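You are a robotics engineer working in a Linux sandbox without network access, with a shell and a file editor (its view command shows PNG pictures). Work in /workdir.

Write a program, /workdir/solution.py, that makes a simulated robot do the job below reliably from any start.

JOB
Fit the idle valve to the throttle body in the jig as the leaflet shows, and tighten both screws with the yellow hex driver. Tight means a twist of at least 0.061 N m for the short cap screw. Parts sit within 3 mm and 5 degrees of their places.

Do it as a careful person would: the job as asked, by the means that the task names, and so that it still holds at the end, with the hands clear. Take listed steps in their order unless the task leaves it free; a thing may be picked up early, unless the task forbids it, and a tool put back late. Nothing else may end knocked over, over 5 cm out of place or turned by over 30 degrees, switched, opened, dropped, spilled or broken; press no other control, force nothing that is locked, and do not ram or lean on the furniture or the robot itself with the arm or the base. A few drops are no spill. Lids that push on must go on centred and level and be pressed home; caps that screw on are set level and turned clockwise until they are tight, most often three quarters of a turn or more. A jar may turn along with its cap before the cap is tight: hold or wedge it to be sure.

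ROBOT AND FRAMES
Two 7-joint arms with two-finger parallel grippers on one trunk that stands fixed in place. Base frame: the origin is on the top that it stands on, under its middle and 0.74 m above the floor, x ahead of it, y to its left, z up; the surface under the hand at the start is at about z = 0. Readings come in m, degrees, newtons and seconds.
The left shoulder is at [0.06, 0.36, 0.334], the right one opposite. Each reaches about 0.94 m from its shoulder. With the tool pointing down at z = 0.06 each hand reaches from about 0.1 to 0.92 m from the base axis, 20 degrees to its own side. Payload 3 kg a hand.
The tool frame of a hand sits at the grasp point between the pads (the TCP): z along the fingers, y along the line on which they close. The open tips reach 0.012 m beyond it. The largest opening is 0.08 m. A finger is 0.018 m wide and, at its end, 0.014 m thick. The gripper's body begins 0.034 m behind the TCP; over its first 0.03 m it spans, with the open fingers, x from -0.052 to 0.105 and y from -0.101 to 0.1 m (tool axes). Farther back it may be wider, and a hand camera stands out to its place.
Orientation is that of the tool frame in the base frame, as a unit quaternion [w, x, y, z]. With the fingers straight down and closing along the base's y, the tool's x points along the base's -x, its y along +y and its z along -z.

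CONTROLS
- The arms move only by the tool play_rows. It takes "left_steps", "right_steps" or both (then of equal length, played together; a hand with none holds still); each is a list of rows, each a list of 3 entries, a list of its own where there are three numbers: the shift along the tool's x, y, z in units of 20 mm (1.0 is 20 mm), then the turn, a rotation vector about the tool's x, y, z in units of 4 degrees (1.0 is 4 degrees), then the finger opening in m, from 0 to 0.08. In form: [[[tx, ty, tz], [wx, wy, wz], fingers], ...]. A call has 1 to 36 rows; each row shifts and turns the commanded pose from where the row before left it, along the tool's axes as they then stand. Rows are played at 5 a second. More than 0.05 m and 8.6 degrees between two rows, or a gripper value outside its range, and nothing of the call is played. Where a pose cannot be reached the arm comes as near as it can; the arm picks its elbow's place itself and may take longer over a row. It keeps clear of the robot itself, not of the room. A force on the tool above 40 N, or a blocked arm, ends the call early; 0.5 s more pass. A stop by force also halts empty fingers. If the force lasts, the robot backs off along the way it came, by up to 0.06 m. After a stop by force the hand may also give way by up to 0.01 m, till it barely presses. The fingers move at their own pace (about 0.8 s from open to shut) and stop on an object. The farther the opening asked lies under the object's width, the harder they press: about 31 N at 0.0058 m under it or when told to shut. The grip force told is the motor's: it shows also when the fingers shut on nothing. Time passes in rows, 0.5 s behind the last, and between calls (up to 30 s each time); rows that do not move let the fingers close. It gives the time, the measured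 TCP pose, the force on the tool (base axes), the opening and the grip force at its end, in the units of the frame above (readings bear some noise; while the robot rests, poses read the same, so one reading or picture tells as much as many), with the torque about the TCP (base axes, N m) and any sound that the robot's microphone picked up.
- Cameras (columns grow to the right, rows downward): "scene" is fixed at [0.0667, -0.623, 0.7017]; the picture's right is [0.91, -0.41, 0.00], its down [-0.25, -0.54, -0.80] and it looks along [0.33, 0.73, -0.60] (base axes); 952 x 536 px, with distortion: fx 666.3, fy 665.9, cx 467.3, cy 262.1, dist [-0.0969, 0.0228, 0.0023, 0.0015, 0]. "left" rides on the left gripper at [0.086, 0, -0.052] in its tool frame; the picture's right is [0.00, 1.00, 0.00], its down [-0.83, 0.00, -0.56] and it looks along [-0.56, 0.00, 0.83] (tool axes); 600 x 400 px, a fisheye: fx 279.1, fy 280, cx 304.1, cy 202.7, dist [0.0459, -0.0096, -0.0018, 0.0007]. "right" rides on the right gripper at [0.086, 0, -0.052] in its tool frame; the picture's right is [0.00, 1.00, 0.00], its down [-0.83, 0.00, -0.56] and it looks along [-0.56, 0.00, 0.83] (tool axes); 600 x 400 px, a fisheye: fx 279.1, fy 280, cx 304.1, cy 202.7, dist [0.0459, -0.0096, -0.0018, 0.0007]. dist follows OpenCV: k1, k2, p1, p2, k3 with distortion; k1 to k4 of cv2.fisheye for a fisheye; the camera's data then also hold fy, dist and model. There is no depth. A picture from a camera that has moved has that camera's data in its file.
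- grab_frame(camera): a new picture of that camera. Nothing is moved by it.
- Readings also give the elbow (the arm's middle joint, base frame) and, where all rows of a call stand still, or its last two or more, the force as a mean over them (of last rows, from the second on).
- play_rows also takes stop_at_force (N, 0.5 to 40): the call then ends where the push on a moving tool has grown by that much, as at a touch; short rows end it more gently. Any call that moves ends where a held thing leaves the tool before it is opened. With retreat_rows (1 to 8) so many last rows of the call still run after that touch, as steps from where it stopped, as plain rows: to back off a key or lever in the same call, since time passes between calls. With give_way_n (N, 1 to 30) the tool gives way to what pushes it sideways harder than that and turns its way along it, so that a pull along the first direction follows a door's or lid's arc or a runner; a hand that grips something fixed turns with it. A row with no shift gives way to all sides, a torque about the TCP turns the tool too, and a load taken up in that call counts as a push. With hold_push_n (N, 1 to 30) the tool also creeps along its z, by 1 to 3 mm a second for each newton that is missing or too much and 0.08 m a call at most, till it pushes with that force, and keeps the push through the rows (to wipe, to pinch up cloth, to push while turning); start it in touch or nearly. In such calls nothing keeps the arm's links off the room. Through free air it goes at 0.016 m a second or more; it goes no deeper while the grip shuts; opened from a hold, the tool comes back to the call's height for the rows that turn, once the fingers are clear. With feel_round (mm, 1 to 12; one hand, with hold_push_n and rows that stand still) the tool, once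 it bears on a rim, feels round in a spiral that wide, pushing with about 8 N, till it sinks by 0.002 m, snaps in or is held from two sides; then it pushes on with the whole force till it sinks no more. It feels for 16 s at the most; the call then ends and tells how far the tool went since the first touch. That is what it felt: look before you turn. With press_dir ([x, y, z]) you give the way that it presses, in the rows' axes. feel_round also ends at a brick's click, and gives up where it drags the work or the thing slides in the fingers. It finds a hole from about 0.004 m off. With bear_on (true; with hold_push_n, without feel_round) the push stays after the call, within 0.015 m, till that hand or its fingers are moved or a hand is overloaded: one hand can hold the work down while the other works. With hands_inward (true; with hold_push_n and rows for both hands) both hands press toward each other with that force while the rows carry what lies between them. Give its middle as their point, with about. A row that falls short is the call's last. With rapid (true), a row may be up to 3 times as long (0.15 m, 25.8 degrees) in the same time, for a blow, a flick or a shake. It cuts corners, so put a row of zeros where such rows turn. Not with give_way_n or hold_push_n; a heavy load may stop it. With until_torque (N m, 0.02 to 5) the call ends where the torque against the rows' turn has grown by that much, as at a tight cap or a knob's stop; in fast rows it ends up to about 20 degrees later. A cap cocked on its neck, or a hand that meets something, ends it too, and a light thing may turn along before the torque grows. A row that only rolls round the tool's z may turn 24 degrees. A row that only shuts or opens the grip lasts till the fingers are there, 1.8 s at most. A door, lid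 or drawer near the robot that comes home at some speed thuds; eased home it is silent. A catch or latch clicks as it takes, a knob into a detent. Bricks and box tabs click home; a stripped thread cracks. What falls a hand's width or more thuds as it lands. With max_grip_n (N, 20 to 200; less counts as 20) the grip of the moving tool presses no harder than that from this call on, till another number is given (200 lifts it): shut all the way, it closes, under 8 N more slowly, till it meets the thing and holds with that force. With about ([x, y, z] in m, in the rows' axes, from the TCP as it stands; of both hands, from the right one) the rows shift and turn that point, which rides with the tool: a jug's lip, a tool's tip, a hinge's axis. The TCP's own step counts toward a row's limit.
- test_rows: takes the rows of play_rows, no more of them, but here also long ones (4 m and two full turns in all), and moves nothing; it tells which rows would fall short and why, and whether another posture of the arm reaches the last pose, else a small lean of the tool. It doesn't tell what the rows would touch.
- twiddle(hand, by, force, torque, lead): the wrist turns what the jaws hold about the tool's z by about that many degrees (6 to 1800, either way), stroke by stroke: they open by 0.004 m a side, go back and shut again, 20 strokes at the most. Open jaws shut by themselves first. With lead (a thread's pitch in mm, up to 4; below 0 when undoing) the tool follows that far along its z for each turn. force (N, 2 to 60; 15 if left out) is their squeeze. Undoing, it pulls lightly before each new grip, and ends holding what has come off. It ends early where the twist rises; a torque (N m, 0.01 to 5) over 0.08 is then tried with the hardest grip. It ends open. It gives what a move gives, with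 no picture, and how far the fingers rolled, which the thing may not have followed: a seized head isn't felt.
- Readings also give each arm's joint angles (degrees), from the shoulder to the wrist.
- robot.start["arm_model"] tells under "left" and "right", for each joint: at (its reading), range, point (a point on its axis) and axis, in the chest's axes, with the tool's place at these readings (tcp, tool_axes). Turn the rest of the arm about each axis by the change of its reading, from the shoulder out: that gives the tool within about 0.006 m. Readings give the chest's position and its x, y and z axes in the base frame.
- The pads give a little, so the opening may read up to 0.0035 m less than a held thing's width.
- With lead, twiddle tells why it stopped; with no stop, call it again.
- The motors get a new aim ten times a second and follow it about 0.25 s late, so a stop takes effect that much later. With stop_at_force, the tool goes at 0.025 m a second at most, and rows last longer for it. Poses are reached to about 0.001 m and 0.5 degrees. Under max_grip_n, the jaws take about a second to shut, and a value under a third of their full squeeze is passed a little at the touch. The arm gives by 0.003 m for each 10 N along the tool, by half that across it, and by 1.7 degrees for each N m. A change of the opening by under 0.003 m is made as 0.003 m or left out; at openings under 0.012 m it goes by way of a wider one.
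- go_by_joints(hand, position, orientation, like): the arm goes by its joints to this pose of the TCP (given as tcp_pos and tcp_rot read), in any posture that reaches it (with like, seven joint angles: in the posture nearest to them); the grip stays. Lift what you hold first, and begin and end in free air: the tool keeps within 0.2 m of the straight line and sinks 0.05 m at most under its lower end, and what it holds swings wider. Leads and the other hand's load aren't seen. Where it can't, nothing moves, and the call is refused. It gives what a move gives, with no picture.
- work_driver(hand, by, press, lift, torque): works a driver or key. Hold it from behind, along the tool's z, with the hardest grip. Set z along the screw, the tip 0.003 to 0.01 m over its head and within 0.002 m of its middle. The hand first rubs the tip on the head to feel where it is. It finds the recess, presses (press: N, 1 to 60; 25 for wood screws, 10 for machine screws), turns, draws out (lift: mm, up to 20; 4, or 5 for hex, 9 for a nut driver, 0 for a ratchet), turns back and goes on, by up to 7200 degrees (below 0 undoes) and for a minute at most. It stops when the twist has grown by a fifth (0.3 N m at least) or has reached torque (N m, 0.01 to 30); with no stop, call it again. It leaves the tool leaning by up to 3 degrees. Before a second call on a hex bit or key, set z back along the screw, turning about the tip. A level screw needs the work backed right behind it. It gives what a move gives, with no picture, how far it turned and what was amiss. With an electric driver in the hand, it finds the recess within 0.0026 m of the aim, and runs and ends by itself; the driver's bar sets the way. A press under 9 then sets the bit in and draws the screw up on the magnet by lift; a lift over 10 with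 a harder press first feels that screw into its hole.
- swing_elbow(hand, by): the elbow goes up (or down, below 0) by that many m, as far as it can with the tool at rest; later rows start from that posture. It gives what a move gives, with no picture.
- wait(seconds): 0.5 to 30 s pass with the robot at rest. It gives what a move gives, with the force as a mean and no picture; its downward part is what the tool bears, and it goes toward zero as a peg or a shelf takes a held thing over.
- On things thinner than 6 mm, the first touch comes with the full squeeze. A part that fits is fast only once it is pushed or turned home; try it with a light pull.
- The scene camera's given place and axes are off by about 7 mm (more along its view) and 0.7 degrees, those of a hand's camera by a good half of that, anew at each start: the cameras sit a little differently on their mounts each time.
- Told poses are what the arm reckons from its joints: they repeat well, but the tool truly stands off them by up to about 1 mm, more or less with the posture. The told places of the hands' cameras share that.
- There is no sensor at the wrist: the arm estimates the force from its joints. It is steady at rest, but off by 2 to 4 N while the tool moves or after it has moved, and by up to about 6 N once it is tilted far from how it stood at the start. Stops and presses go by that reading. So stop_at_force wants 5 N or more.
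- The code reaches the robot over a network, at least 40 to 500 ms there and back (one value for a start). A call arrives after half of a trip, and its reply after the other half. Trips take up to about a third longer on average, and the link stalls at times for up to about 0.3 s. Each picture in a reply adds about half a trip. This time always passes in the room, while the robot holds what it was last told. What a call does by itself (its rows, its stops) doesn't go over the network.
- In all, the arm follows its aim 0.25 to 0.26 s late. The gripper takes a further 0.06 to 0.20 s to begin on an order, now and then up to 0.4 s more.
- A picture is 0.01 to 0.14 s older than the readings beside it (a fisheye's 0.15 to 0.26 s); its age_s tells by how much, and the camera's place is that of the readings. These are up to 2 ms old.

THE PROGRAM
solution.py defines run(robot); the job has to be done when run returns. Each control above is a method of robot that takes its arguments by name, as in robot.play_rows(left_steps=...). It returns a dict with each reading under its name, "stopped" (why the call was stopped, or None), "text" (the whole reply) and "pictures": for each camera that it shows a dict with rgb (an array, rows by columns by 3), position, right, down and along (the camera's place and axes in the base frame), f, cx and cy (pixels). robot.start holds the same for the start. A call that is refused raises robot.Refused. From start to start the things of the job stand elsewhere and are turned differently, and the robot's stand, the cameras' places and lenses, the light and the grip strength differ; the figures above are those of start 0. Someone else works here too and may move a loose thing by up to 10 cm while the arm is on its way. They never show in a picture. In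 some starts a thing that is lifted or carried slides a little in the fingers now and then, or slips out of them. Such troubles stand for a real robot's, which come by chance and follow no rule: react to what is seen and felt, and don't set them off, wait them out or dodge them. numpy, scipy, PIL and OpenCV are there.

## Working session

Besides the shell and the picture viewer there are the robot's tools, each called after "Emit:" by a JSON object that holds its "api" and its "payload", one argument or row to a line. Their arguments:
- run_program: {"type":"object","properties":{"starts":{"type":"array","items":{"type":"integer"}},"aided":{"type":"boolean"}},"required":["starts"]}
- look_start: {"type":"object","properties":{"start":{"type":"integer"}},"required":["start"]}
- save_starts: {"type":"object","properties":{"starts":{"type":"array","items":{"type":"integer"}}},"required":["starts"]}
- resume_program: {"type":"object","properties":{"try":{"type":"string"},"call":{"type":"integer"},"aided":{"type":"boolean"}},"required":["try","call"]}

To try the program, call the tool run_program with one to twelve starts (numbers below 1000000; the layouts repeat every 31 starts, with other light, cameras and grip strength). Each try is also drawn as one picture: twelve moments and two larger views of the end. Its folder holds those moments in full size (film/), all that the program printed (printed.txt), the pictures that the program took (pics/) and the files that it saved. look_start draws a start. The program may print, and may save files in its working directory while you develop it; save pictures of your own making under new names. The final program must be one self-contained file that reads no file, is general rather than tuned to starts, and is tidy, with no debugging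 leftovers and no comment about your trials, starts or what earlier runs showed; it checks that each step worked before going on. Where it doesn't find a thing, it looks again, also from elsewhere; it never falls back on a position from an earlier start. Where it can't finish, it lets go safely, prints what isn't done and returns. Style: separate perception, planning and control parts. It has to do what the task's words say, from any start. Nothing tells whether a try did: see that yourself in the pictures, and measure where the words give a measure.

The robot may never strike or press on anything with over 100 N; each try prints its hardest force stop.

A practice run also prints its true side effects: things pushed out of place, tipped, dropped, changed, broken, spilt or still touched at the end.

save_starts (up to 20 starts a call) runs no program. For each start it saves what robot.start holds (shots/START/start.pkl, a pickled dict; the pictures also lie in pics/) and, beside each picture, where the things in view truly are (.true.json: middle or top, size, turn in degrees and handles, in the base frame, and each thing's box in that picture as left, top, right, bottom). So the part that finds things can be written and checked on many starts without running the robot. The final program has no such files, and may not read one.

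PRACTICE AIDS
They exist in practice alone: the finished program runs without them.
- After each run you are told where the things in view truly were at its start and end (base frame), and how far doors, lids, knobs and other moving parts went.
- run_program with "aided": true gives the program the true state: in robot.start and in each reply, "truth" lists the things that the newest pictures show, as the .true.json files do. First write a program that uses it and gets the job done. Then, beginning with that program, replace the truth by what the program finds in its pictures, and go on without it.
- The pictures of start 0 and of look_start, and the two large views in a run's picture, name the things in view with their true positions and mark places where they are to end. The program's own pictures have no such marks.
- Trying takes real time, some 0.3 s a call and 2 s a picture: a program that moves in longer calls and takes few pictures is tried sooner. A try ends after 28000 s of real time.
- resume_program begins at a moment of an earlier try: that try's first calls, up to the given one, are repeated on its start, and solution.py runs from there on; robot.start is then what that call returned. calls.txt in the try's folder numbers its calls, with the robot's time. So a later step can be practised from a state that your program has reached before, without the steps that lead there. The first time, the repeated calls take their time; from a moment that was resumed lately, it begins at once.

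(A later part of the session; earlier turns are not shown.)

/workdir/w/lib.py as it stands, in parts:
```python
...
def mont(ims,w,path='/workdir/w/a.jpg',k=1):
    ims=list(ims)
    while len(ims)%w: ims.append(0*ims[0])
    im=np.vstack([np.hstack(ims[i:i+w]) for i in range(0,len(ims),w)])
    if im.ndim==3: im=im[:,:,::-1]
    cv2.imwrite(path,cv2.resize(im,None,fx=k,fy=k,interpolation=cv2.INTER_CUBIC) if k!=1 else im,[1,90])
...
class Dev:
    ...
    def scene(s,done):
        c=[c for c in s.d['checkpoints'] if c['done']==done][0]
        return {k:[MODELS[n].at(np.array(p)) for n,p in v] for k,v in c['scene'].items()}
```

Emit:
{"api": "run_program", "payload": {
  "starts": [32,36,39,48]
}}

```text
start 32: the program ran to its end; ended at 100 s after 69 calls; force stops 0; side effects: none; picture: runs/030_start32/film.png
truly, at the start (base frame, m): valve slide middle [0.158, 0.021, 0.012], turned 80.0 degrees; stepper motor middle [0.182, 0.089, 0.03], turned -132.0 degrees; retaining plate middle [0.24, 0.175, 0.016], turned -90.0 degrees; short cap screw middle [0.321, -0.167, 0.003], turned 137.0 degrees; short cap screw middle [0.141, -0.103, 0.003], turned 91.0 degrees; small hex driver middle [0.35, -0.285, 0.08], turned -90.0 degrees; idle valve leaflet middle [0.566, -0.028, 0.133], turned -92.0 degrees
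truly, at the end (base frame, m): valve slide middle [0.158, 0.021, 0.012], turned 80.0 degrees; stepper motor middle [0.182, 0.089, 0.03], turned -132.0 degrees; retaining plate middle [0.24, 0.175, 0.016], turned -90.0 degrees; short cap screw middle [0.321, -0.167, 0.003], turned 137.0 degrees; short cap screw middle [0.141, -0.103, 0.003], turned 91.0 degrees; small hex driver middle [0.35, -0.285, 0.08], turned -90.0 degrees
Setback with the jig: the jig or the leaflet was not seen
Setback with the jig: the jig or the leaflet was not seen
Setback with the jig: the jig or the leaflet was not seen
Setback with the jig: the jig or the leaflet was not seen
Giving up: the jig was not found. Not done: finding the jig, fitting the slide, fitting the motor, fitting the
steps None calls 69 pics 24 t 100 real 85

start 36: the program ran to its end; ended at 697 s after 315 calls; force stops 7, the hardest at 120 N; side effects: none; picture: runs/030_start36/film.png
truly, at the start (base frame, m): valve slide middle [0.277, -0.011, 0.024], turned 70.0 degrees; stepper motor middle [0.234, 0.062, 0.013], turned 125.0 degrees; retaining plate middle [0.175, 0.122, 0.016], turned -121.0 degrees; short cap screw middle [0.14, -0.175, 0.003], turned -57.0 degrees; short cap screw middle [0.25, -0.246, 0.003], turned -20.0 degrees; small hex driver middle [0.3, -0.335, 0.08], turned -90.0 degrees; idle valve leaflet middle [0.486, -0.128, 0.133], turned -99.0 degrees
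truly, at the end (base frame, m): valve slide middle [0.26, -0.075, 0.082], turned 38.0 degrees; stepper motor middle [0.478, 0.227, 0.013], turned 95.0 degrees; retaining plate middle [0.175, 0.122, 0.016], turned -121.0 degrees; short cap screw middle [0.14, -0.175, 0.003], turned -57.0 degrees; short cap screw middle [0.25, -0.246, 0.003], turned -20.0 degrees; idle valve leaflet middle [0.486, -0.128, 0.133], turned -99.0 degrees; small hex driver middle [0.3, -0.335, 0.08], turned -90.0 degrees
Setback with the slide: it slipped out of the fingers
Looking for the slide again.
Setback with the slide: it slipped out of the fingers
Looking for the slide again.
Moving the slide to the open table first.
Setback with the slide: stopped (right hand): the force on the tool passed its limit at 66 N (the readings are
Looking for the slide again.
Moving the motor to the open table first.
Setback with the motor: stopped (right hand): the force on the tool passed its limit at 120 N (the readings ar
Looking for the motor again.
Setback with the motor: stopped (right hand): the force on the tool passed its limit at 40 N (the readings are
DEV CAP
steps 2 calls 315 pics 86 t 696 real 709

start 39: the program ran to its end; ended at 1646 s after 800 calls; force stops 0; side effects: none; picture: runs/030_start39/film.png
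truly, at the start (base frame, m): valve slide middle [0.435, 0.154, 0.012], turned -145.0 degrees; stepper motor middle [0.152, 0.007, 0.03], turned 122.0 degrees; retaining plate middle [0.29, 0.225, 0.016], turned -90.0 degrees; short cap screw middle [0.311, -0.219, 0.005], turned 48.0 degrees; short cap screw middle [0.322, -0.139, 0.003], turned -177.0 degrees; idle valve leaflet middle [0.661, -0.025, 0.133], turned -89.0 degrees; small hex driver middle [0.4, -0.235, 0.08], turned -90.0 degrees
truly, at the end (base frame, m): stepper motor middle [0.36, 0.025, 0.117], turned 106.0 degrees; retaining plate middle [0.36, 0.025, 0.107], turned -90.0 degrees; short cap screw middle [0.311, -0.219, 0.005], turned 48.0 degrees; short cap screw middle [0.36, 0.001, 0.108], turned -120.0 degrees; small hex driver middle [0.4, -0.235, 0.08], turned -90.0 degrees
Setback with the slide: it slipped out of the fingers
Looking for the slide again.
Moving the slide to the open table first.
Looking for the plate again.
Moving the screw to the open table first.
Setback with the screw: it slipped out of the fingers
Looking for the screw again.
Looking for the screw again.
Looking for the screw again.
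Looking for the screw again.
Giving up: the screw was not found. Not done: putting in the screws, tightening the screws, putting the driver
steps 4 calls 798 pics 203 t 1646 real 1355

start 48: the program ran to its end; ended at 666 s after 291 calls; force stops 2, the hardest at 91 N; side effects: none; picture: runs/030_start48/film.png
truly, at the start (base frame, m): valve slide middle [0.233, 0.246, 0.012], turned 86.0 degrees; stepper motor middle [0.112, -0.09, 0.03], turned 46.0 degrees; retaining plate middle [0.24, 0.175, 0.016], turned -90.0 degrees; short cap screw middle [0.386, -0.056, 0.003], turned 110.0 degrees; short cap screw middle [0.358, -0.163, 0.003], turned 101.0 degrees; idle valve leaflet middle [0.567, 0.062, 0.133], turned -102.0 degrees; small hex driver middle [0.35, -0.285, 0.08], turned -90.0 degrees
truly, at the end (base frame, m): valve slide middle [0.275, 0.288, 0.008], turned 91.0 degrees; stepper motor middle [0.112, -0.09, 0.03], turned 46.0 degrees; retaining plate middle [0.24, 0.175, 0.016], turned -90.0 degrees; short cap screw middle [0.386, -0.056, 0.003], turned 110.0 degrees; short cap screw middle [0.358, -0.163, 0.003], turned 101.0 degrees; small hex driver middle [0.35, -0.285, 0.08], turned -90.0 degrees; idle valve leaflet middle [0.567, 0.062, 0.133], turned -102.0 degrees
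Setback with the slide: it slipped out of the fingers
Looking for the slide again.
Moving the slide to the open table first.
Setback with the slide: there is no free way for the right arm
Moving the slide to the open table first.
Setback with the slide: there is no free way for the right arm
Moving the slide to the open table first.
Setback with the slide: there is no free way for the right arm
Setback with the slide: there is no free way for the right arm
Moving the slide to the open table first.
Setback with the slide: there is no free way for the right arm
Moving the slide to the open table first.
Setback with the slide: there is no free way for the right arm
Setback with the slide: there is no free way for the right arm
DEV CAP
steps 1 calls 263 pics 51 t 666 real 565
```

```bash
cd /workdir
echo ==32; cut -c1-200 runs/030_start32/log.txt | head -24; echo ==36; grep -v "   examine" runs/030_start36/log.txt | cut -c1-330 | sed -n '14,200p'
```

```text
==32
[c2 t4 r2]    travel right [ 300. -520.  380.] cost 1.3 [-30. -51.  -3. 154.  -2.  76. -31.] off 0 1.9s
[c4 t7 r5]    travel left [300. 520. 380.] cost 1.3 [-30. -51.  -3. 155.  -2.  76. -31.] off 0 2.6s
[c5 t9 r6]    travel left [333. 250. 332.] cost 0.9 [  9. -34.   8. 148.  10.  85.  12.] off 0 1.1s
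[c7 t11 r8]    travel left [276.  63. 327.] cost 0.7 [ 43. -20.  17. 138. -10.  80. -28.] off 1 1.0s
[c9 t13 r11]    travel left [333.   0. 332.] cost 0.9 [ 31.  -8.  15. 126.  17.  77.  40.] off 3 1.4s
[c12 t17 r14]    travel left [300. 520. 380.] cost 1.3 [-30. -51.  -3. 155.  -2.  76. -31.] off 0 2.2s
[c13 t19 r16]    travel right [ 333. -420.  332.] cost 0.8 [-17. -36.   6. 150.  -0.  85. -13.] off 0 1.7s
[c15 t22 r18]    travel right [ 276. -243.  327.] cost 1.6 [ 33. -50.  10. 161. -14.  81. -47.] off 0 1.3s
[c17 t24 r21]    travel right [ 333. -180.  332.] cost 1.0 [ 15. -29.  12. 144.  14.  83.  20.] off 1 1.3s
[c18 t24 r23] footprint 0.40 [312. -24.   0.   0.   0.   0.]
[c18 t24 r24] footprint 0.44 [476. -28.   0.   0.   0.   0.]
[c18 t24 r24]   raised the jig or the leaflet was not seen
[c18 t24 r24] PRINT Setback with the jig: the jig or the leaflet was not seen
[c20 t29 r26]    travel right [ 300. -520.  380.] cost 1.3 [-30. -51.  -3. 154.  -2.  76. -31.] off 0 2.5s
[c21 t31 r27]    travel left [307. 281. 332.] cost 1.1 [  4. -41.   9. 153.   9.  88.   8.] off 1 1.3s
[c23 t33 r29]    travel left [250.  94. 327.] cost 0.9 [ 39. -29.  22. 145.  -6.  81. -30.] off 0 1.0s
[c25 t36 r31]    travel left [307.  31. 332.] cost 1.0 [ 26. -16.  19. 134.  20.  78.  37.] off 1 1.3s
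[c28 t40 r35]    travel left [300. 520. 380.] cost 1.3 [-30. -51.  -3. 154.  -2.  76. -31.] off 0 2.1s
[c29 t42 r36]    travel right [ 307. -389.  332.] cost 1.0 [-14. -42.   8. 154.   2.  88. -10.] off 1 1.0s
[c31 t44 r38]    travel right [ 250. -212.  327.] cost 1.6 [ 39. -49.  12. 160. -10.  84. -41.] off 0 1.2s
[c33 t47 r40]    travel right [ 307. -149.  332.] cost 1.1 [ 20. -30.  12. 146.  16.  82.  25.] off 0 1.2s
[c34 t47 r42] footprint 0.41 [312. -28.   0.   0.   0.   0.]
[c34 t47 r42] footprint 0.42 [476. -28.   0.   0.   0.  -2.]
[c34 t47 r42]   raised the jig or the leaflet was not seen
==36
[c24 t39 r34]    travel left [313. -67. 168.] cost 1.1 [ 41.   9.  10. 136.  50.  47. -33.] off 0 2.0s
[c26 t42 r37]    travel left [ 260. -200.  214.] cost 2.1 [62. 26.  7. 99.  7. 74. 40.] off 1 1.6s
[c28 t46 r41]    travel left [ 264. -124.  171.] cost 0.9 [ 46.  24.  21. 110.  -2.  74. -58.] off 1 1.8s
[c32 t52 r46]    travel left [300. 520. 380.] cost 1.3 [-30. -51.  -3. 155.  -2.  76. -31.] off 0 3.4s
[c34 t56 r48]    travel right [276. -38. 177.] cost 1.3 [ 49.  -6.  12. 150. -15.  48.  35.] off 2 2.6s
[c36 t60 r51]    travel right [313. -83. 168.] cost 1.2 [ 36.  -5.  -0. 153.  45.  52. -44.] off 5 1.6s
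[c38 t63 r54]    travel right [225.  72. 172.] cost 1.7 [ 63.  22.   7. 112.  -1.  85.  26.] off 2 1.4s
[c40 t66 r57]    travel right [298. -19. 152.] cost 0.7 [ 40.  18.  12. 124.   6.  79. -37.] off 0 1.3s
[c41 t66 r61] agreement 0.63
[c41 t66 r61] agreement 0.62
[c41 t66 r119] stock [('plate', [176.0, 123.0, 16.0]), ('motor', [234.0, 62.0, 15.0]), ('slide', [277.0, -11.0, 24.0]), ('screw', [140.0, -174.0, 3.0]), ('screw', [250.0, -245.0, 3.0]), ('screw', [677.0, -697.0, 3.0])] 58s
[c41 t66 r119] bench [260.16 -74.35   0.15  -0.    -0.     0.03] mounts [array([-4.07,  0.85, -2.18,  0.28, -0.04, -0.18]), array([ 1.86, -0.99, -3.25, -0.38,  0.17,  0.25])] leaflet [ 394.24 -111.85    0.     -0.     -0.     -9.28] 116s
[c41 t66 r119] PRINT Done: finding the jig.
[c42 t98 r134]    travel right [290.  27.  95.] cost 0.5 [ 37.  19.  19. 132.   7.  50. -72.] off 1 13.3s
[c44 t101 r138]    travel right [210.  21. 104.] cost 1.2 [  45.   19.   28.  132.  -22.   64. -106.] off 2 1.4s
[c45 t101 r141]    hole -0.30
[c45 t101 r141]    hole -0.30
[c45 t101 r141]    hole -0.30
[c45 t101 r141]    hole -0.30
[c45 t101 r141] inspect slide [17.24 62.24 12.6 ] ax[ 0.5  0.8 57.3] x-0 21s
[c45 t101 r146] plan slide ('right', 'cost 4.5', 'open 28', 'grip', array([-13.59,   0.  ,  22.01]), 'lean -28', 'tilt 29', 'pickcost 2.7') 6s
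[c46 t110 r150]   grip 28.0 -> 27.8 0.1
[c47 t113 r152]    travel right [277. -13. 149.] cost 2.7 [ 46.  10.  14. 134. -10.  65.  -8.] off 1 1.9s
[c48 t118 r154]   feel left 0.1  tcp [17.17 60.75 73.55] ax[ -7.6 -26.4 -50.3] x-105 err[ 0.11 -0.21  0.14] F[ 0.5 -0.7  0.5] gap 27.8
[c49 t118 r155] last look [-0.61  1.14 -0.  ] like 0.62
[c51 t121 r157]   feel left -0.5  tcp [16.67 61.45 49.95] ax[ -7.6 -26.4 -50.3] x-105 err[ 0.11 -0.37 -0.48] F[ 0.  -0.5  1.9] gap 27.8
[c52 t123 r158]   feel left 0.0  tcp [16.27 62.05 38.45] ax[ -7.6 -26.4 -50.3] x-105 err[-0.33  0.24  0.02] F[ 1.2 -0.3  1. ] gap 27.8
[c53 t124 r159]   grip 0.0 -> 15.4 22.7
[c54 t126 r161]   move held [16.51 62.73 32.92] ax[ 0.4  0.9 57.3] x75 err[-0.31 -0.22  0.31] F[ 0.  -0.6 -1.7] gap 15.4
[c55 t127 r162] STOP play_rows stopped in row 5 (right hand): the held thing left the tool; the commanded pose is now the measured one
[c55 t127 r162]   raised it slipped out of the fingers
[c55 t127 r162] PRINT Setback with the slide: it slipped out of the fingers
[c59 t135 r167]    travel right [ 300. -520.  380.] cost 1.2 [-30. -51.  -3. 154.  -2.  76. -31.] off 0 4.5s
[c59 t135 r167] PRINT Looking for the slide again.
[c60 t138 r168]    travel left [307. 281. 332.] cost 1.1 [  4. -40.   8. 153.   9.  88.   8.] off 0 1.2s
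[c62 t140 r170]    travel left [250.  94. 327.] cost 0.9 [ 39. -29.  22. 145.  -6.  81. -31.] off 0 1.0s
[c64 t143 r172]    travel left [307.  31. 332.] cost 1.0 [ 25. -16.  20. 133.  20.  78.  37.] off 1 1.3s
[c67 t147 r175]    travel left [300. 520. 380.] cost 1.3 [-30. -51.  -3. 154.  -2.  76. -31.] off 0 2.1s
[c68 t148 r176]    travel right [ 307. -389.  332.] cost 1.0 [-13. -42.   7. 154.   2.  88.  -9.] off 1 0.7s
[c70 t151 r178]    travel right [ 250. -212.  327.] cost 1.6 [ 39. -49.  12. 160. -11.  83. -41.] off 0 1.2s
[c72 t154 r181]    travel right [ 307. -149.  332.] cost 1.1 [ 19. -30.  13. 146.  17.  82.  25.] off 2 1.6s
[c74 t158 r184]    travel right [348. -25. 140.] cost 0.7 [ 42.  11.  10. 133. -11.  57. -64.] off 0 1.9s
[c76 t161 r187]    travel right [200.  83. 139.] cost 0.9 [ 54.  16.  22. 127. -17.  61. -64.] off 1 1.1s
[c78 t165 r190]    travel right [212. -38. 142.] cost 1.6 [ 49.  -2.  15. 151.   4.  50.  22.] off 2 1.9s
[c80 t167 r193]    travel right [ 307. -129.  140.] cost 1.1 [ 38.  -4.   2. 154.   9.  51.  -8.] off 2 1.3s
[c81 t167 r238] stock [('plate', [175.0, 122.0, 16.0]), ('motor', [234.0, 62.0, 14.0]), ('slide', [276.0, -11.0, 25.0]), ('screw', [140.0, -174.0, 4.0]), ('screw', [250.0, -245.0, 4.0]), ('screw', [680.0, -707.0, 4.0])] 43s
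[c82 t200 r254]    travel right [289.  26.  95.] cost 0.7 [ 37.  19.  18. 133.   7.  50. -72.] off 1 14.3s
[c84 t203 r258]    travel right [239.  34.  80.] cost 1.1 [ 54.  25.  18. 126. -27.  66. -81.] off 2 1.5s
[c85 t203 r261]    hole -0.30
[c85 t203 r261]    hole -0.30
[c85 t203 r261]    hole -0.30
[c85 t203 r261]    hole -0.30
[c85 t203 r261] inspect slide [16.01 62.91 12.5 ] ax[ 0.6  0.5 57.3] x1 23s
[c85 t203 r266] plan slide ('right', 'cost 4.2', 'open 28', 'grip', array([-13.59,   0.  ,  22.01]), 'lean -28', 'tilt 29', 'pickcost 2.6') 5s
[c86 t211 r269]   grip 28.0 -> 28.1 0.1
[c87 t214 r271]    travel right [276. -13. 148.] cost 2.6 [ 52.  10.   8. 134.  -9.  65.  -9.] off 0 1.7s
[c88 t218 r273]   feel left -0.3  tcp [15.67 61.45 73.05] ax[ -7.2 -26.6 -50.3] x-104 err[-0.18 -0.12 -0.27] F[0.8 0.  1. ] gap 28.1
[c89 t218 r274] last look [-0.23  0.94 -0.  ] like 0.64
[c91 t221 r275]   feel left -0.5  tcp [15.67 62.35 49.85] ax[ -7.2 -26.6 -50.3] x-104 err[-0.03  0.17 -0.49] F[ 1.2 -0.3  1.9] gap 28.1
[c92 t223 r277]   feel left -0.1  tcp [15.37 62.45 38.25] ax[ -7.2 -26.6 -50.3] x-104 err[-0.34  0.22 -0.09] F[ 1.5 -0.9  2.5] gap 28.1
[c93 t224 r278]   grip 0.0 -> 14.5 22.7
[c94 t226 r280] STOP play_rows stopped in row 5 (right hand): the held thing left the tool; the commanded pose is now the measured one
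[c94 t226 r280]   raised it slipped out of the fingers
[c95 t228 r281] PRINT Setback with the slide: it slipped out of the fingers
[c98 t234 r284]    travel right [ 300. -520.  380.] cost 1.2 [-30. -51.  -3. 154.  -2.  76. -31.] off 0 2.8s
[c98 t234 r284] PRINT Looking for the slide again.
[c100 t238 r286]    travel left [326. 211. 332.] cost 1.0 [ 14. -32.   9. 147.  12.  84.  18.] off 0 2.2s
[c102 t240 r288]    travel left [269.  24. 327.] cost 0.7 [ 51. -14.  13. 133. -11.  81. -23.] off 0 1.0s
[c104 t243 r290]    travel left [326. -39. 332.] cost 1.0 [ 41.  -4.  10. 122.  17.  76.  44.] off 3 1.2s
[c107 t247 r292]    travel left [300. 520. 380.] cost 1.3 [-30. -51.  -3. 154.  -2.  76. -31.] off 0 2.2s
[c108 t249 r293]    travel right [ 326. -459.  332.] cost 0.7 [-22. -36.   5. 150.  -3.  84. -18.] off 1 0.6s
[c110 t252 r296]    travel right [ 269. -282.  327.] cost 2.9 [ 23. -60.  14. 166. -11.  82. -58.] off 1 1.4s
[c112 t255 r298]    travel right [ 326. -219.  332.] cost 1.1 [ 13. -33.   9. 148.  12.  84.  16.] off 0 1.3s
[c114 t258 r301]    travel right [348. -25. 140.] cost 0.7 [ 40.  12.  11. 133. -11.  57. -64.] off 2 1.6s
[c116 t262 r304]    travel right [200.  83. 139.] cost 0.9 [ 53.  16.  23. 127. -18.  61. -64.] off 1 1.2s
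[c118 t266 r307]    travel right [212. -38. 142.] cost 1.6 [ 48.  -2.  16. 151.   5.  50.  21.] off 2 1.9s
[c120 t269 r310]    travel right [ 307. -129.  140.] cost 1.1 [ 37.  -4.   4. 154.   9.  51.  -8.] off 1 1.1s
[c124 t274 r313]    travel right [ 234. -589.  112.] cost 1.0 [ -8.   2. -40. 154.  -8.  58. -46.] off 1 2.4s
[c126 t277 r316]    travel right [ 238. -446.   75.] cost 3.7 [-24.  13. -12. 155.  17.  68.  -9.] off 1 1.1s
[c131 t284 r321]    travel right [ 245. -160.  111.] cost 1.2 [ 16.  -2.  22. 159.  22.  55. -23.] off 3 3.7s
[c134 t288 r325]    travel right [214.  49. 124.] cost 0.6 [ 32.  14.  33. 136.   7.  51. -22.] off 1 2.1s
[c139 t297 r330]    travel right [ 300. -520.  380.] cost 1.2 [-30. -51.  -3. 154.  -2.  76. -31.] off 0 4.0s
[c141 t300 r332]    travel left [251. 173. 100.] cost 0.8 [ 28.   6.  10. 152.  10.  63. -12.] off 6 2.1s
[c143 t303 r335]    travel left [262. 414.  97.] cost 0.9 [  3.   2. -15. 161.  -2.  61. -11.] off 0 1.0s
[c147 t308 r338]    travel left [300. 520. 380.] cost 1.3 [-30. -51.  -3. 154.  -2.  76. -31.] off 0 2.2s
[c148 t311 r339]    travel right [ 456. -555.  130.] cost 0.5 [-20.   9.  -5. 138.  -3.  47. -66.] off 2 1.5s
[c150 t314 r342]    travel right [ 457. -434.  106.] cost 0.8 [-16.  16.  -4. 136.  30.  62.  -7.] off 1 1.2s
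[c153 t318 r345]    travel right [ 300. -520.  380.] cost 1.2 [-30. -51.  -3. 154.  -2.  76. -31.] off 0 1.9s
[c155 t322 r347]    travel left [453. 191. 130.] cost 0.5 [ 14.   8.   9. 140.  -3.  48. -56.] off 1 1.8s
[c157 t325 r349]    travel left [456. 405. 130.] cost 0.3 [ -1.   4.  -6. 146.   3.  45. -53.] off 1 1.0s
[c158 t325 r386] stock [('plate', [175.0, 123.0, 16.0]), ('motor', [235.0, 60.0, 15.0]), ('slide', [236.0, 36.0, 7.0]), ('screw', [140.0, -174.0, 3.0]), ('screw', [251.0, -246.0, 4.0]), ('screw', [686.0, -707.0, 4.0]), ('screw', [374.0, -326.0, 3.0])] 36s
[c161 t361 r401]    travel left [271.  16.  77.] cost 1.1 [ 31.  13.  21. 147.  32.  34. -56.] off 1 14.3s
[c164 t367 r406]    travel left [217.  33.  86.] cost 1.8 [  32.    7.   31.  154.   -8.   33. -136.] off 1 2.6s
[c165 t367 r408]    hole 0.00
[c167 t373 r412]    travel left [271.  50. 110.] cost 2.1 [  19.   24.   26.  129.   14.   77. -180.] off 2 2.8s
[c168 t373 r413]    hole 0.30
[c168 t373 r413]    hole 0.30
[c168 t373 r413]    hole 0.30
[c168 t373 r413] inspect slide [-36.98 113.08   8.  ] ax[ 55.1 -15.8   0.8] x74 28s
[c168 t373 r414] plan slide None 0s
[c168 t373 r434] PRINT Moving the slide to the open table first.
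[c168 t373 r434] plan slide ('right', 'cost 1.9', 'open 38', 'grip', array([-8.95, 11.35,  5.84]), 'lean -127', 'tilt 22', 'pickcost 1.9') 20s
[c169 t394 r442]   grip 37.7 -> 38.0 0.1
[c171 t400 r446]    travel left [300. 520. 380.] cost 1.3 [-30. -51.  -3. 154.  -2.  76. -31.] off 0 3.1s
[c174 t405 r448]    travel right [237.  33. 128.] cost 1.9 [ 38.  12.  32. 137. -24.  54.  -2.] off 1 2.5s
[c175 t409 r450]   feel left 0.7  tcp [-22.81 106.56  53.75] ax[  5.6 -20.9 -53. ] x-91 err[ 0.55 -0.58  0.6 ] F[ 1.  -0.9  1.6] gap 38.0
[c176 t409 r451] last look [ 0.53  1.2  -0.  ] like 0.66
[c178 t413 r453]   feel left 0.5  tcp [-22.81 108.26  30.55] ax[  5.6 -20.9 -53. ] x-91 err[0.18 0.29 0.48] F[ 1.3 -0.5  2. ] gap 38.0
[c179 t415 r454]   feel left -0.0  tcp [-22.61 108.06  18.05] ax[  5.6 -20.9 -53. ] x-91 err[ 0.39  0.06 -0.02] F[ 1.4 -1.   2.4] gap 38.0
[c180 t416 r455]   grip 0.0 -> 23.8 23.2
[c181 t418 r458]   move held [-33.84 113.49  28.26] ax[ 55.  -16.    0.8] x74 err[-0.33 -0.53 -0.01] F[ 1.1 -1.5 -1.1] gap 23.8
[c182 t420 r460]   move held [-33.85 113.97 118.86] ax[ 55.  -15.9   0.8] x74 err[-0.31 -0.06  0.53] F[ 1.1  0.3 -1. ] gap 23.8
[c182 t420 r461] seat [203.41 296.36   8.55] ax[55.6 13.9  0.8] x104 cost 1.3 0s
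[c183 t423 r464]    travel right [476. 222. 100.] cost 1.3 [ 54.  50.   7.  78. -31.  62. -44.] off 1 3.2s
[c184 t427 r467]   feel left -0.4  held [203.53 296.46  23.19] ax[55.6 13.9  0.7] x104 err[ 0.17  0.08 -0.37] F[ 0.5 -0.6  1.6] gap 23.5
[c185 t431 r470]   feel left 1.9  held [203.52 296.45  10.5 ] ax[55.6 13.9  0.6] x104 err[0.07 0.1  1.91] F[-0.4 -1.6  5.2] gap 23.5
[c186 t432 r471]   grip 32.5 -> 32.5 0.0
[c190 t439 r475] STOP go_by_joints stopped (right hand): the force on the tool passed its limit at 66 N (the readings are from after the stop); the commanded pose is now the measured one
[c190 t439 r475]   raised stopped (right hand): the force on the tool passed its limit at 66 N (the readings are from after the stop); the commanded pose is now the measured one
[c190 t439 r475] PRINT Setback with the slide: stopped (right hand): the force on the tool passed its limit at 66 N (the readings are from after the stop); the commanded pose is now the measured one
[c191 t440 r475] STOP go_by_joints stopped (right hand): the force on the tool passed its limit at 79 N (the readings are from after the stop); the commanded pose is now the measured one
[c191 t440 r475]   raised stopped (right hand): the force on the tool passed its limit at 79 N (the readings are from after the stop); the commanded pose is now the measured one
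[c193 t444 r477]    travel right [ 300. -520.  380.] cost 1.2 [-30. -51.  -3. 154.  -3.  76. -31.] off 0 1.8s
[c193 t444 r477] PRINT Looking for the slide again.
[c194 t446 r478]    travel left [368. 270. 332.] cost 0.7 [  6. -28.   7. 144.   7.  84.   9.] off 0 0.9s
[c196 t449 r480]    travel left [311.  83. 327.] cost 0.7 [ 38. -20.  17. 139. -12.  78. -32.] off 0 0.9s
[c198 t451 r482]    travel left [368.  20. 332.] cost 0.9 [ 27.  -7.  15. 124.  15.  78.  36.] off 3 1.2s
[c201 t456 r485]    travel left [300. 520. 380.] cost 1.3 [-30. -51.  -3. 154.  -2.  76. -31.] off 0 2.1s
[c202 t458 r486]    travel right [ 368. -400.  332.] cost 0.6 [-12. -30.   6. 146.   0.  84.  -8.] off 1 1.0s
[c204 t460 r488]    travel right [ 311. -223.  327.] cost 1.1 [ 26. -42.  14. 156. -13.  77. -49.] off 0 1.0s
[c206 t463 r490]    travel right [ 368. -160.  332.] cost 0.9 [ 20. -21.   7. 138.  12.  81.  23.] off 1 1.2s
[c208 t467 r493]    travel right [348. -25. 140.] cost 0.7 [ 40.  12.  12. 133. -11.  57. -64.] off 2 1.8s
[c210 t470 r496]    travel right [200.  83. 139.] cost 0.9 [ 52.  16.  23. 127. -18.  61. -64.] off 1 1.3s
[c212 t475 r499]    travel right [212. -38. 142.] cost 1.7 [ 47.  -2.  16. 151.   4.  50.  21.] off 2 1.9s
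[c214 t477 r503]    travel right [ 307. -129.  140.] cost 1.3 [ 36.  -4.   4. 154.   9.  51.  -8.] off 0 1.1s
[c218 t483 r507]    travel right [ 234. -589.  112.] cost 1.0 [ -9.   2. -40. 154.  -8.  58. -46.] off 0 2.7s
[c220 t485 r510]    travel right [ 238. -446.   75.] cost 3.6 [-24.  13. -12. 155.  16.  68.  -9.] off 0 1.2s
[c225 t492 r515]    travel right [ 245. -160.  111.] cost 1.2 [ 16.  -2.  22. 159.  22.  55. -23.] off 3 3.8s
[c228 t497 r519]    travel right [214.  49. 124.] cost 0.6 [ 32.  14.  33. 136.   7.  51. -22.] off 1 2.1s
[c233 t504 r524]    travel right [ 300. -520.  380.] cost 1.2 [-30. -51.  -3. 154.  -2.  76. -31.] off 0 3.4s
[c235 t508 r526]    travel left [251. 173. 100.] cost 0.8 [ 29.   6.  10. 153.  10.  62. -12.] off 5 2.0s
[c237 t511 r529]    travel left [262. 414.  97.] cost 0.9 [  3.   2. -16. 161.  -3.  61. -11.] off 1 1.3s
[c241 t517 r533]    travel left [300. 520. 380.] cost 1.3 [-30. -51.  -3. 154.  -2.  76. -31.] off 0 3.0s
[c242 t520 r534]    travel right [ 456. -555.  130.] cost 0.5 [-20.  10.  -5. 138.  -3.  47. -66.] off 2 1.2s
[c244 t523 r537]    travel right [ 457. -434.  106.] cost 0.8 [-16.  16.  -4. 136.  30.  62.  -7.] off 1 1.3s
[c247 t527 r540]    travel right [ 300. -520.  380.] cost 1.2 [-29. -51.  -4. 154.  -3.  76. -30.] off 0 1.8s
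[c249 t531 r542]    travel left [453. 191. 130.] cost 0.5 [ 15.   8.   8. 140.  -2.  48. -56.] off 0 1.8s
[c251 t533 r544]    travel left [456. 405. 130.] cost 0.3 [ -1.   4.  -6. 146.   3.  45. -52.] off 1 1.2s
[c252 t533 r583] stock [('plate', [176.0, 122.0, 16.0]), ('motor', [235.0, 60.0, 15.0]), ('slide', [476.0, 227.0, 8.0]), ('screw', [251.0, -245.0, 3.0]), ('screw', [140.0, -174.0, 4.0]), ('screw', [685.0, -708.0, 3.0]), ('screw', [21.0, 52.0, 3.0])] 39s
[c253 t566 r597]    travel left [511. 207.  78.] cost 0.3 [  6.  24.   9. 126.  10.  52. -73.] off 1 13.0s
[c255 t569 r600]    travel left [492. 239.  86.] cost 1.0 [ 12.  13.   8. 150.  41.   7. -26.] off 3 1.5s
[c256 t569 r602]    hole 0.00
[c258 t574 r605]    travel left [518. 218.  76.] cost 1.0 [  -4.   34.   15.  112.   12.   73. -107.] off 0 2.4s
[c259 t574 r606]    hole 0.30
[c259 t574 r606]    hole 0.30
[c259 t574 r606]    hole 0.30
[c259 t574 r606] inspect slide [205.34 295.46   7.75] ax[48.4 30.6  2.6] x122 22s
[c259 t574 r608] plan slide ('left', 'cost 4.9', 'open 28', 'grip', array([-19.68,   0.  ,  15.07]), 'lean -70', 'tilt 17', 'pickcost 1.1') 2s
[c260 t578 r610]   grip 28.0 -> 28.4 0.0
[c261 t580 r611]    travel left [485. 234. 126.] cost 1.1 [   2.   10.   11.  140.   15.   44. -147.] off 0 0.9s
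[c262 t584 r612]   feel left 0.3  tcp [225.48 308.25  51.55] ax[-14.4  -9.1 -54.7] x32 err[0.43 0.32 0.37] F[-0.8 -1.9  3.3] gap 28.4
[c263 t584 r613] last look [-1.51 -0.84 -0.  ] like 0.77
[c265 t588 r615]   feel left -0.1  tcp [224.08 307.55  28.15] ax[-14.4  -9.1 -54.7] x32 err[ 0.13  0.2  -0.05] F[-0.8 -2.   2. ] gap 28.4
[c266 t590 r616]   feel left -0.1  tcp [224.08 307.35  16.15] ax[-14.4  -9.1 -54.7] x32 err[ 0.11 -0.01 -0.09] F[-0.3 -3.1  2.4] gap 28.4
[c267 t591 r616]   grip 0.0 -> 14.8 22.6
[c268 t592 r618]   move held [204.09 295.06  27.8 ] ax[48.4 30.5  2.7] x-149 err[-0.18  0.09  0.09] F[ 0.2 -2.1  0.4] gap 14.8
[c269 t594 r620]   move held [203.97 294.66 117.64] ax[48.5 30.5  2.6] x-148 err[-0.31 -0.32 -0.03] F[ 0.8 -0.8  0.4] gap 14.8
[c269 t594 r620] seat [ 0. -0. 70.] ax[ 0.  -0.  57.3] x45 cost 3.3 0s
[c270 t601 r626]    travel left [265. -69. 185.] cost 3.3 [ 34.  12.  10. 139.  78.  72.  30.] off 3 6.5s
[c272 t608 r634]    travel right [ 317. -172.  196.] cost 5.6 [   3.  -13.    9.  161.   57.   70. -149.] off 1 5.5s
[c275 t613 r639]   feel left 0.1  held [ -0.23  -0.41 113.41] ax[ 0.1 -0.  57.3] x45 err[-0.22 -0.41  0.04] F[ 0.9 -0.9  2.8] gap 14.8
[c277 t613 r641] held slide like 0.61 views 2 at [ -0.15  -0.04 114.88] ax[-1.1 -1.1 57.3] x45 change [ 0.32  0.2   1.47 -0.07 -1.6  -0.07] 0.7s
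[c278 t615 r643]   move held [ -0.13  -0.23 114.81] ax[ 0.2  0.1 57.3] x45 err[-0.07 -0.18 -0.05] F[ 0.7 -1.2  3.6] gap 14.8
[c279 t617 r644]   feel left 0.3  held [  0.    -0.12 104.7 ] ax[ 0.1  0.1 57.3] x45 err[ 0.04 -0.08  0.29] F[-0.1 -0.1  3.9] gap 14.8
[c280 t620 r647]   feel left 0.2  held [ 0.2  -0.32 92.8 ] ax[ 0.1  0.1 57.3] x45 err[ 0.24 -0.31  0.18] F[ 0.1 -0.1  4.1] gap 14.8
[c281 t621 r648]   grip 23.8 -> 23.8 0.0
[c285 t629 r652]    travel left [300. 520. 380.] cost 1.3 [-30. -51.  -3. 154.  -2.  76. -31.] off 0 2.0s
[c286 t633 r653]    travel right [285. -23. 160.] cost 0.9 [ 34.   7.  21. 136.   1.  63. -28.] off 1 1.7s
[c288 t635 r656]    travel right [272.  -5. 143.] cost 0.7 [ 42.  18.  22. 126. -16.  77.  -6.] off 2 0.9s
[c289 t635 r657]    hole 0.30
[c289 t635 r657]    hole 0.30
[c289 t635 r657] in bore True [1.0, 1.0] hole 0.30
[c289 t635 r657] PRINT Done: fitting the slide.
[c290 t638 r659]    travel right [247.  97.  85.] cost 0.7 [ 34.  27.  29. 125.   1.  50. -60.] off 2 1.4s
[c292 t642 r662]    travel right [204.  71.  89.] cost 1.4 [  36.   23.   38.  132.  -31.   52. -112.] off 1 1.3s
[c293 t642 r665] inspect motor [  4.38 141.05  18.17] ax[-55.3 -13.   -7.4] x-77 8s
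[c293 t642 r666] plan motor None 1s
```

```bash
cd /workdir && grep -v "   examine" runs/030_start36/log.txt | cut -c1-250 | sed -n '201,240p'; sed -n '186,195p;300,316p' runs/030_start36/calls.txt | cut -c1-330; ls runs/030_start36/film
```

```text
[c293 t642 r678] PRINT Moving the motor to the open table first.
[c293 t642 r678] plan motor ('right', 'cost 0.9', 'open 54', 'grip', array([ 32.11, -15.69,  -3.51]), 'lean 103', 'tilt 6', 'pickcost 0.9') 12s
[c294 t658 r684]   grip 54.1 -> 54.5 0.0
[c295 t659 r685]    travel right [228.  59. 127.] cost 0.9 [ 53.   8.  15. 142.  -3.  36. -90.] off 2 0.7s
[c296 t663 r687]   feel left -0.2  tcp [-32.6  133.77  51.75] ax[ -2.5  -5.8 -56.9] x-20 err[-0.07  0.43 -0.26] F[ 1.  -0.3  2.7] gap 54.5
[c297 t663 r688] last look [-0.64 -0.57 -0.  ] like 0.66
[c299 t666 r689]   feel left 0.4  tcp [-32.7  133.27  29.35] ax[ -2.5  -5.8 -56.9] x-20 err[0.27 0.27 0.43] F[ 0.5 -0.3  2.4] gap 54.5
[c300 t669 r691]   feel left -0.2  tcp [-33.1  132.97  16.75] ax[ -2.5  -5.8 -56.9] x-20 err[-0.17  0.01 -0.2 ] F[ 1.1 -0.2  2.8] gap 54.5
[c301 t670 r691]   grip 0.0 -> 21.7 23.5
[c302 t672 r693]   move held [  2.53 137.21  38.27] ax[-55.3 -13.2  -7.2] x-77 err[-0.16 -0.01 -0.22] F[ 0.9 -1.1  1.5] gap 21.7
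[c303 t674 r694]   move held [  2.53 137.11 128.27] ax[-55.3 -13.2  -7.2] x-77 err[-0.12 -0.12 -0.18] F[ 0.5 -1.4 -0.2] gap 21.7
[c303 t674 r695] seat [243.93 306.07  18.18] ax[-55.3 -13.   -7.4] x-77 cost 1.6 0s
[c304 t677 r697]    travel right [468. 228.  88.] cost 1.6 [  58.   50.   -3.   77.    1.   59. -105.] off 2 2.3s
[c305 t680 r699]   feel left -0.2  held [243.71 306.14  33.01] ax[-55.3 -13.1  -7.5] x-77 err[-0.2   0.02 -0.23] F[ 0.2 -0.7  2. ] gap 21.7
[c306 t684 r702]   feel left 0.3  held [244.01 306.04  18.51] ax[-55.3 -13.1  -7.5] x-77 err[ 0.05 -0.1   0.26] F[ 0.2 -1.2  2.1] gap 21.7
[c307 t685 r703]   grip 30.7 -> 30.7 0.1
[c311 t692 r707] STOP go_by_joints stopped (right hand): the force on the tool passed its limit at 120 N (the readings are from after the stop); the commanded pose is now the measured one
[c311 t692 r707]   raised stopped (right hand): the force on the tool passed its limit at 120 N (the readings are from after the stop); the commanded pose is now the measured one
[c311 t692 r707] PRINT Setback with the motor: stopped (right hand): the force on the tool passed its limit at 120 N (the readings are from after the stop); the commanded pose is now the measured one
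[c312 t693 r707] STOP go_by_joints stopped (right hand): the force on the tool passed its limit at 44 N (the readings are from after the stop); the commanded pose is now the measured one
[c312 t693 r707]   raised stopped (right hand): the force on the tool passed its limit at 44 N (the readings are from after the stop); the commanded pose is now the measured one
[c313 t694 r708] STOP go_by_joints stopped (right hand): the force on the tool passed its limit at 40 N (the readings are from after the stop); the commanded pose is now the measured one
[c313 t694 r708]   raised stopped (right hand): the force on the tool passed its limit at 40 N (the readings are from after the stop); the commanded pose is now the measured one
[c313 t694 r708] PRINT Looking for the motor again.
[c314 t695 r708] STOP go_by_joints stopped (right hand): the force on the tool passed its limit at 40 N (the readings are from after the stop); the commanded pose is now the measured one
[c314 t695 r708]   raised stopped (right hand): the force on the tool passed its limit at 40 N (the readings are from after the stop); the commanded pose is now the measured one
[c314 t695 r708] PRINT Setback with the motor: stopped (right hand): the force on the tool passed its limit at 40 N (the readings are from after the stop); the commanded pose is now the measured one
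[c315 t696 r709] STOP go_by_joints stopped (right hand): the force on the tool passed its limit at 40 N (the readings are from after the stop); the commanded pose is now the measured one
[c315 t696 r709]   raised stopped (right hand): the force on the tool passed its limit at 40 N (the readings are from after the stop); the commanded pose is now the measured one
[c315 t696 r709] END NoneType: None

186 432.2 s play_rows
187 433.9 s play_rows
188 435.8 s play_rows
189 437.5 s go_by_joints
190 439.2 s go_by_joints
191 440.5 s go_by_joints
192 442.1 s go_by_joints
193 444.5 s go_by_joints
194 446.4 s go_by_joints
195 446.6 s grab_frame
300 668.6 s play_rows
301 669.9 s play_rows
302 671.7 s play_rows
303 674.0 s play_rows
304 676.9 s go_by_joints
305 680.2 s play_rows
306 684.2 s play_rows
307 685.3 s play_rows
308 686.9 s play_rows
309 688.6 s play_rows
310 690.3 s go_by_joints
311 692.0 s go_by_joints
312 693.1 s go_by_joints
313 694.2 s go_by_joints
314 695.4 s go_by_joints
315 696.5 s go_by_joints
00_0s.png
01_23s.png
02_42s.png
03_66s.png
04_124s.png
05_158s.png
06_211s.png
07_266s.png
08_357s.png
09_463s.png
10_566s.png
11_697s.png
```

View /workdir/runs/030_start36/film.png

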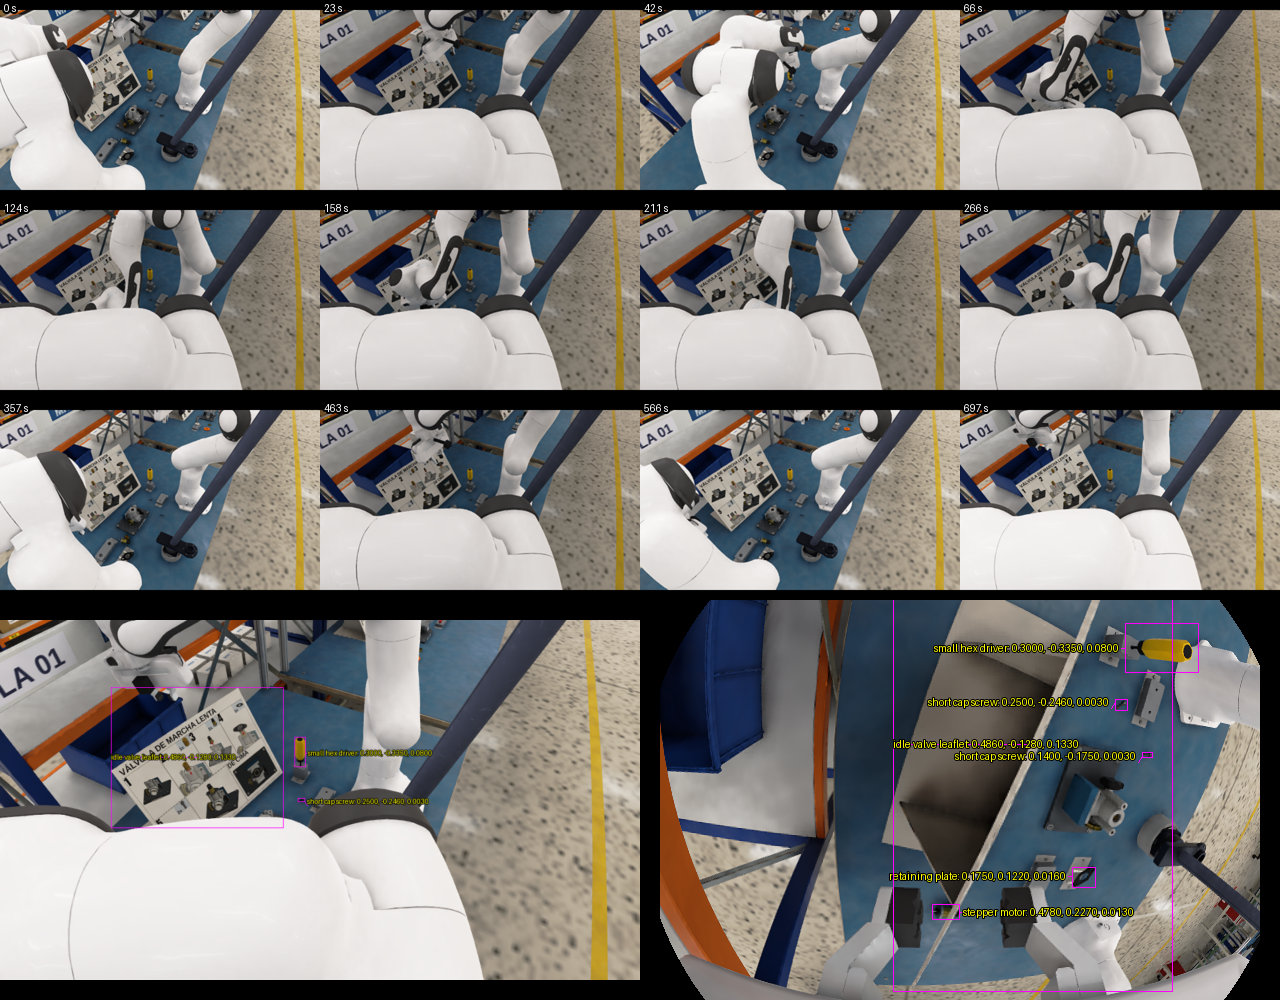

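```bash
cd /workdir && ls runs/030_start36 runs/030_start36/pics | grep -v "^d0" | tail -12; cat > w/t15.py <<'EOF'
from lib import *
ims=[]
for n in map(int,sys.argv[1:]):
    im=np.array(Image.open(glob.glob(f'/workdir/shots/{n}/pics/*scene.png')[0]).convert('RGB'))
    im=cv2.resize(im,(476,268),interpolation=cv2.INTER_AREA); cv2.putText(im,str(n),(5,20),0,.7,(255,255,0),2); ims.append(im)
mont(ims,4)
EOF
cd w && python3 t15.py 0 1 2 3 4 5 6 7 8 9 10 11 12 13 14 15
```

```text
315_right.json
315_right.png
326_right.json
326_right.png
328_right.json
328_right.png
330_right.json
330_right.png
332_right.json
332_right.png
336_right.json
336_right.png
```

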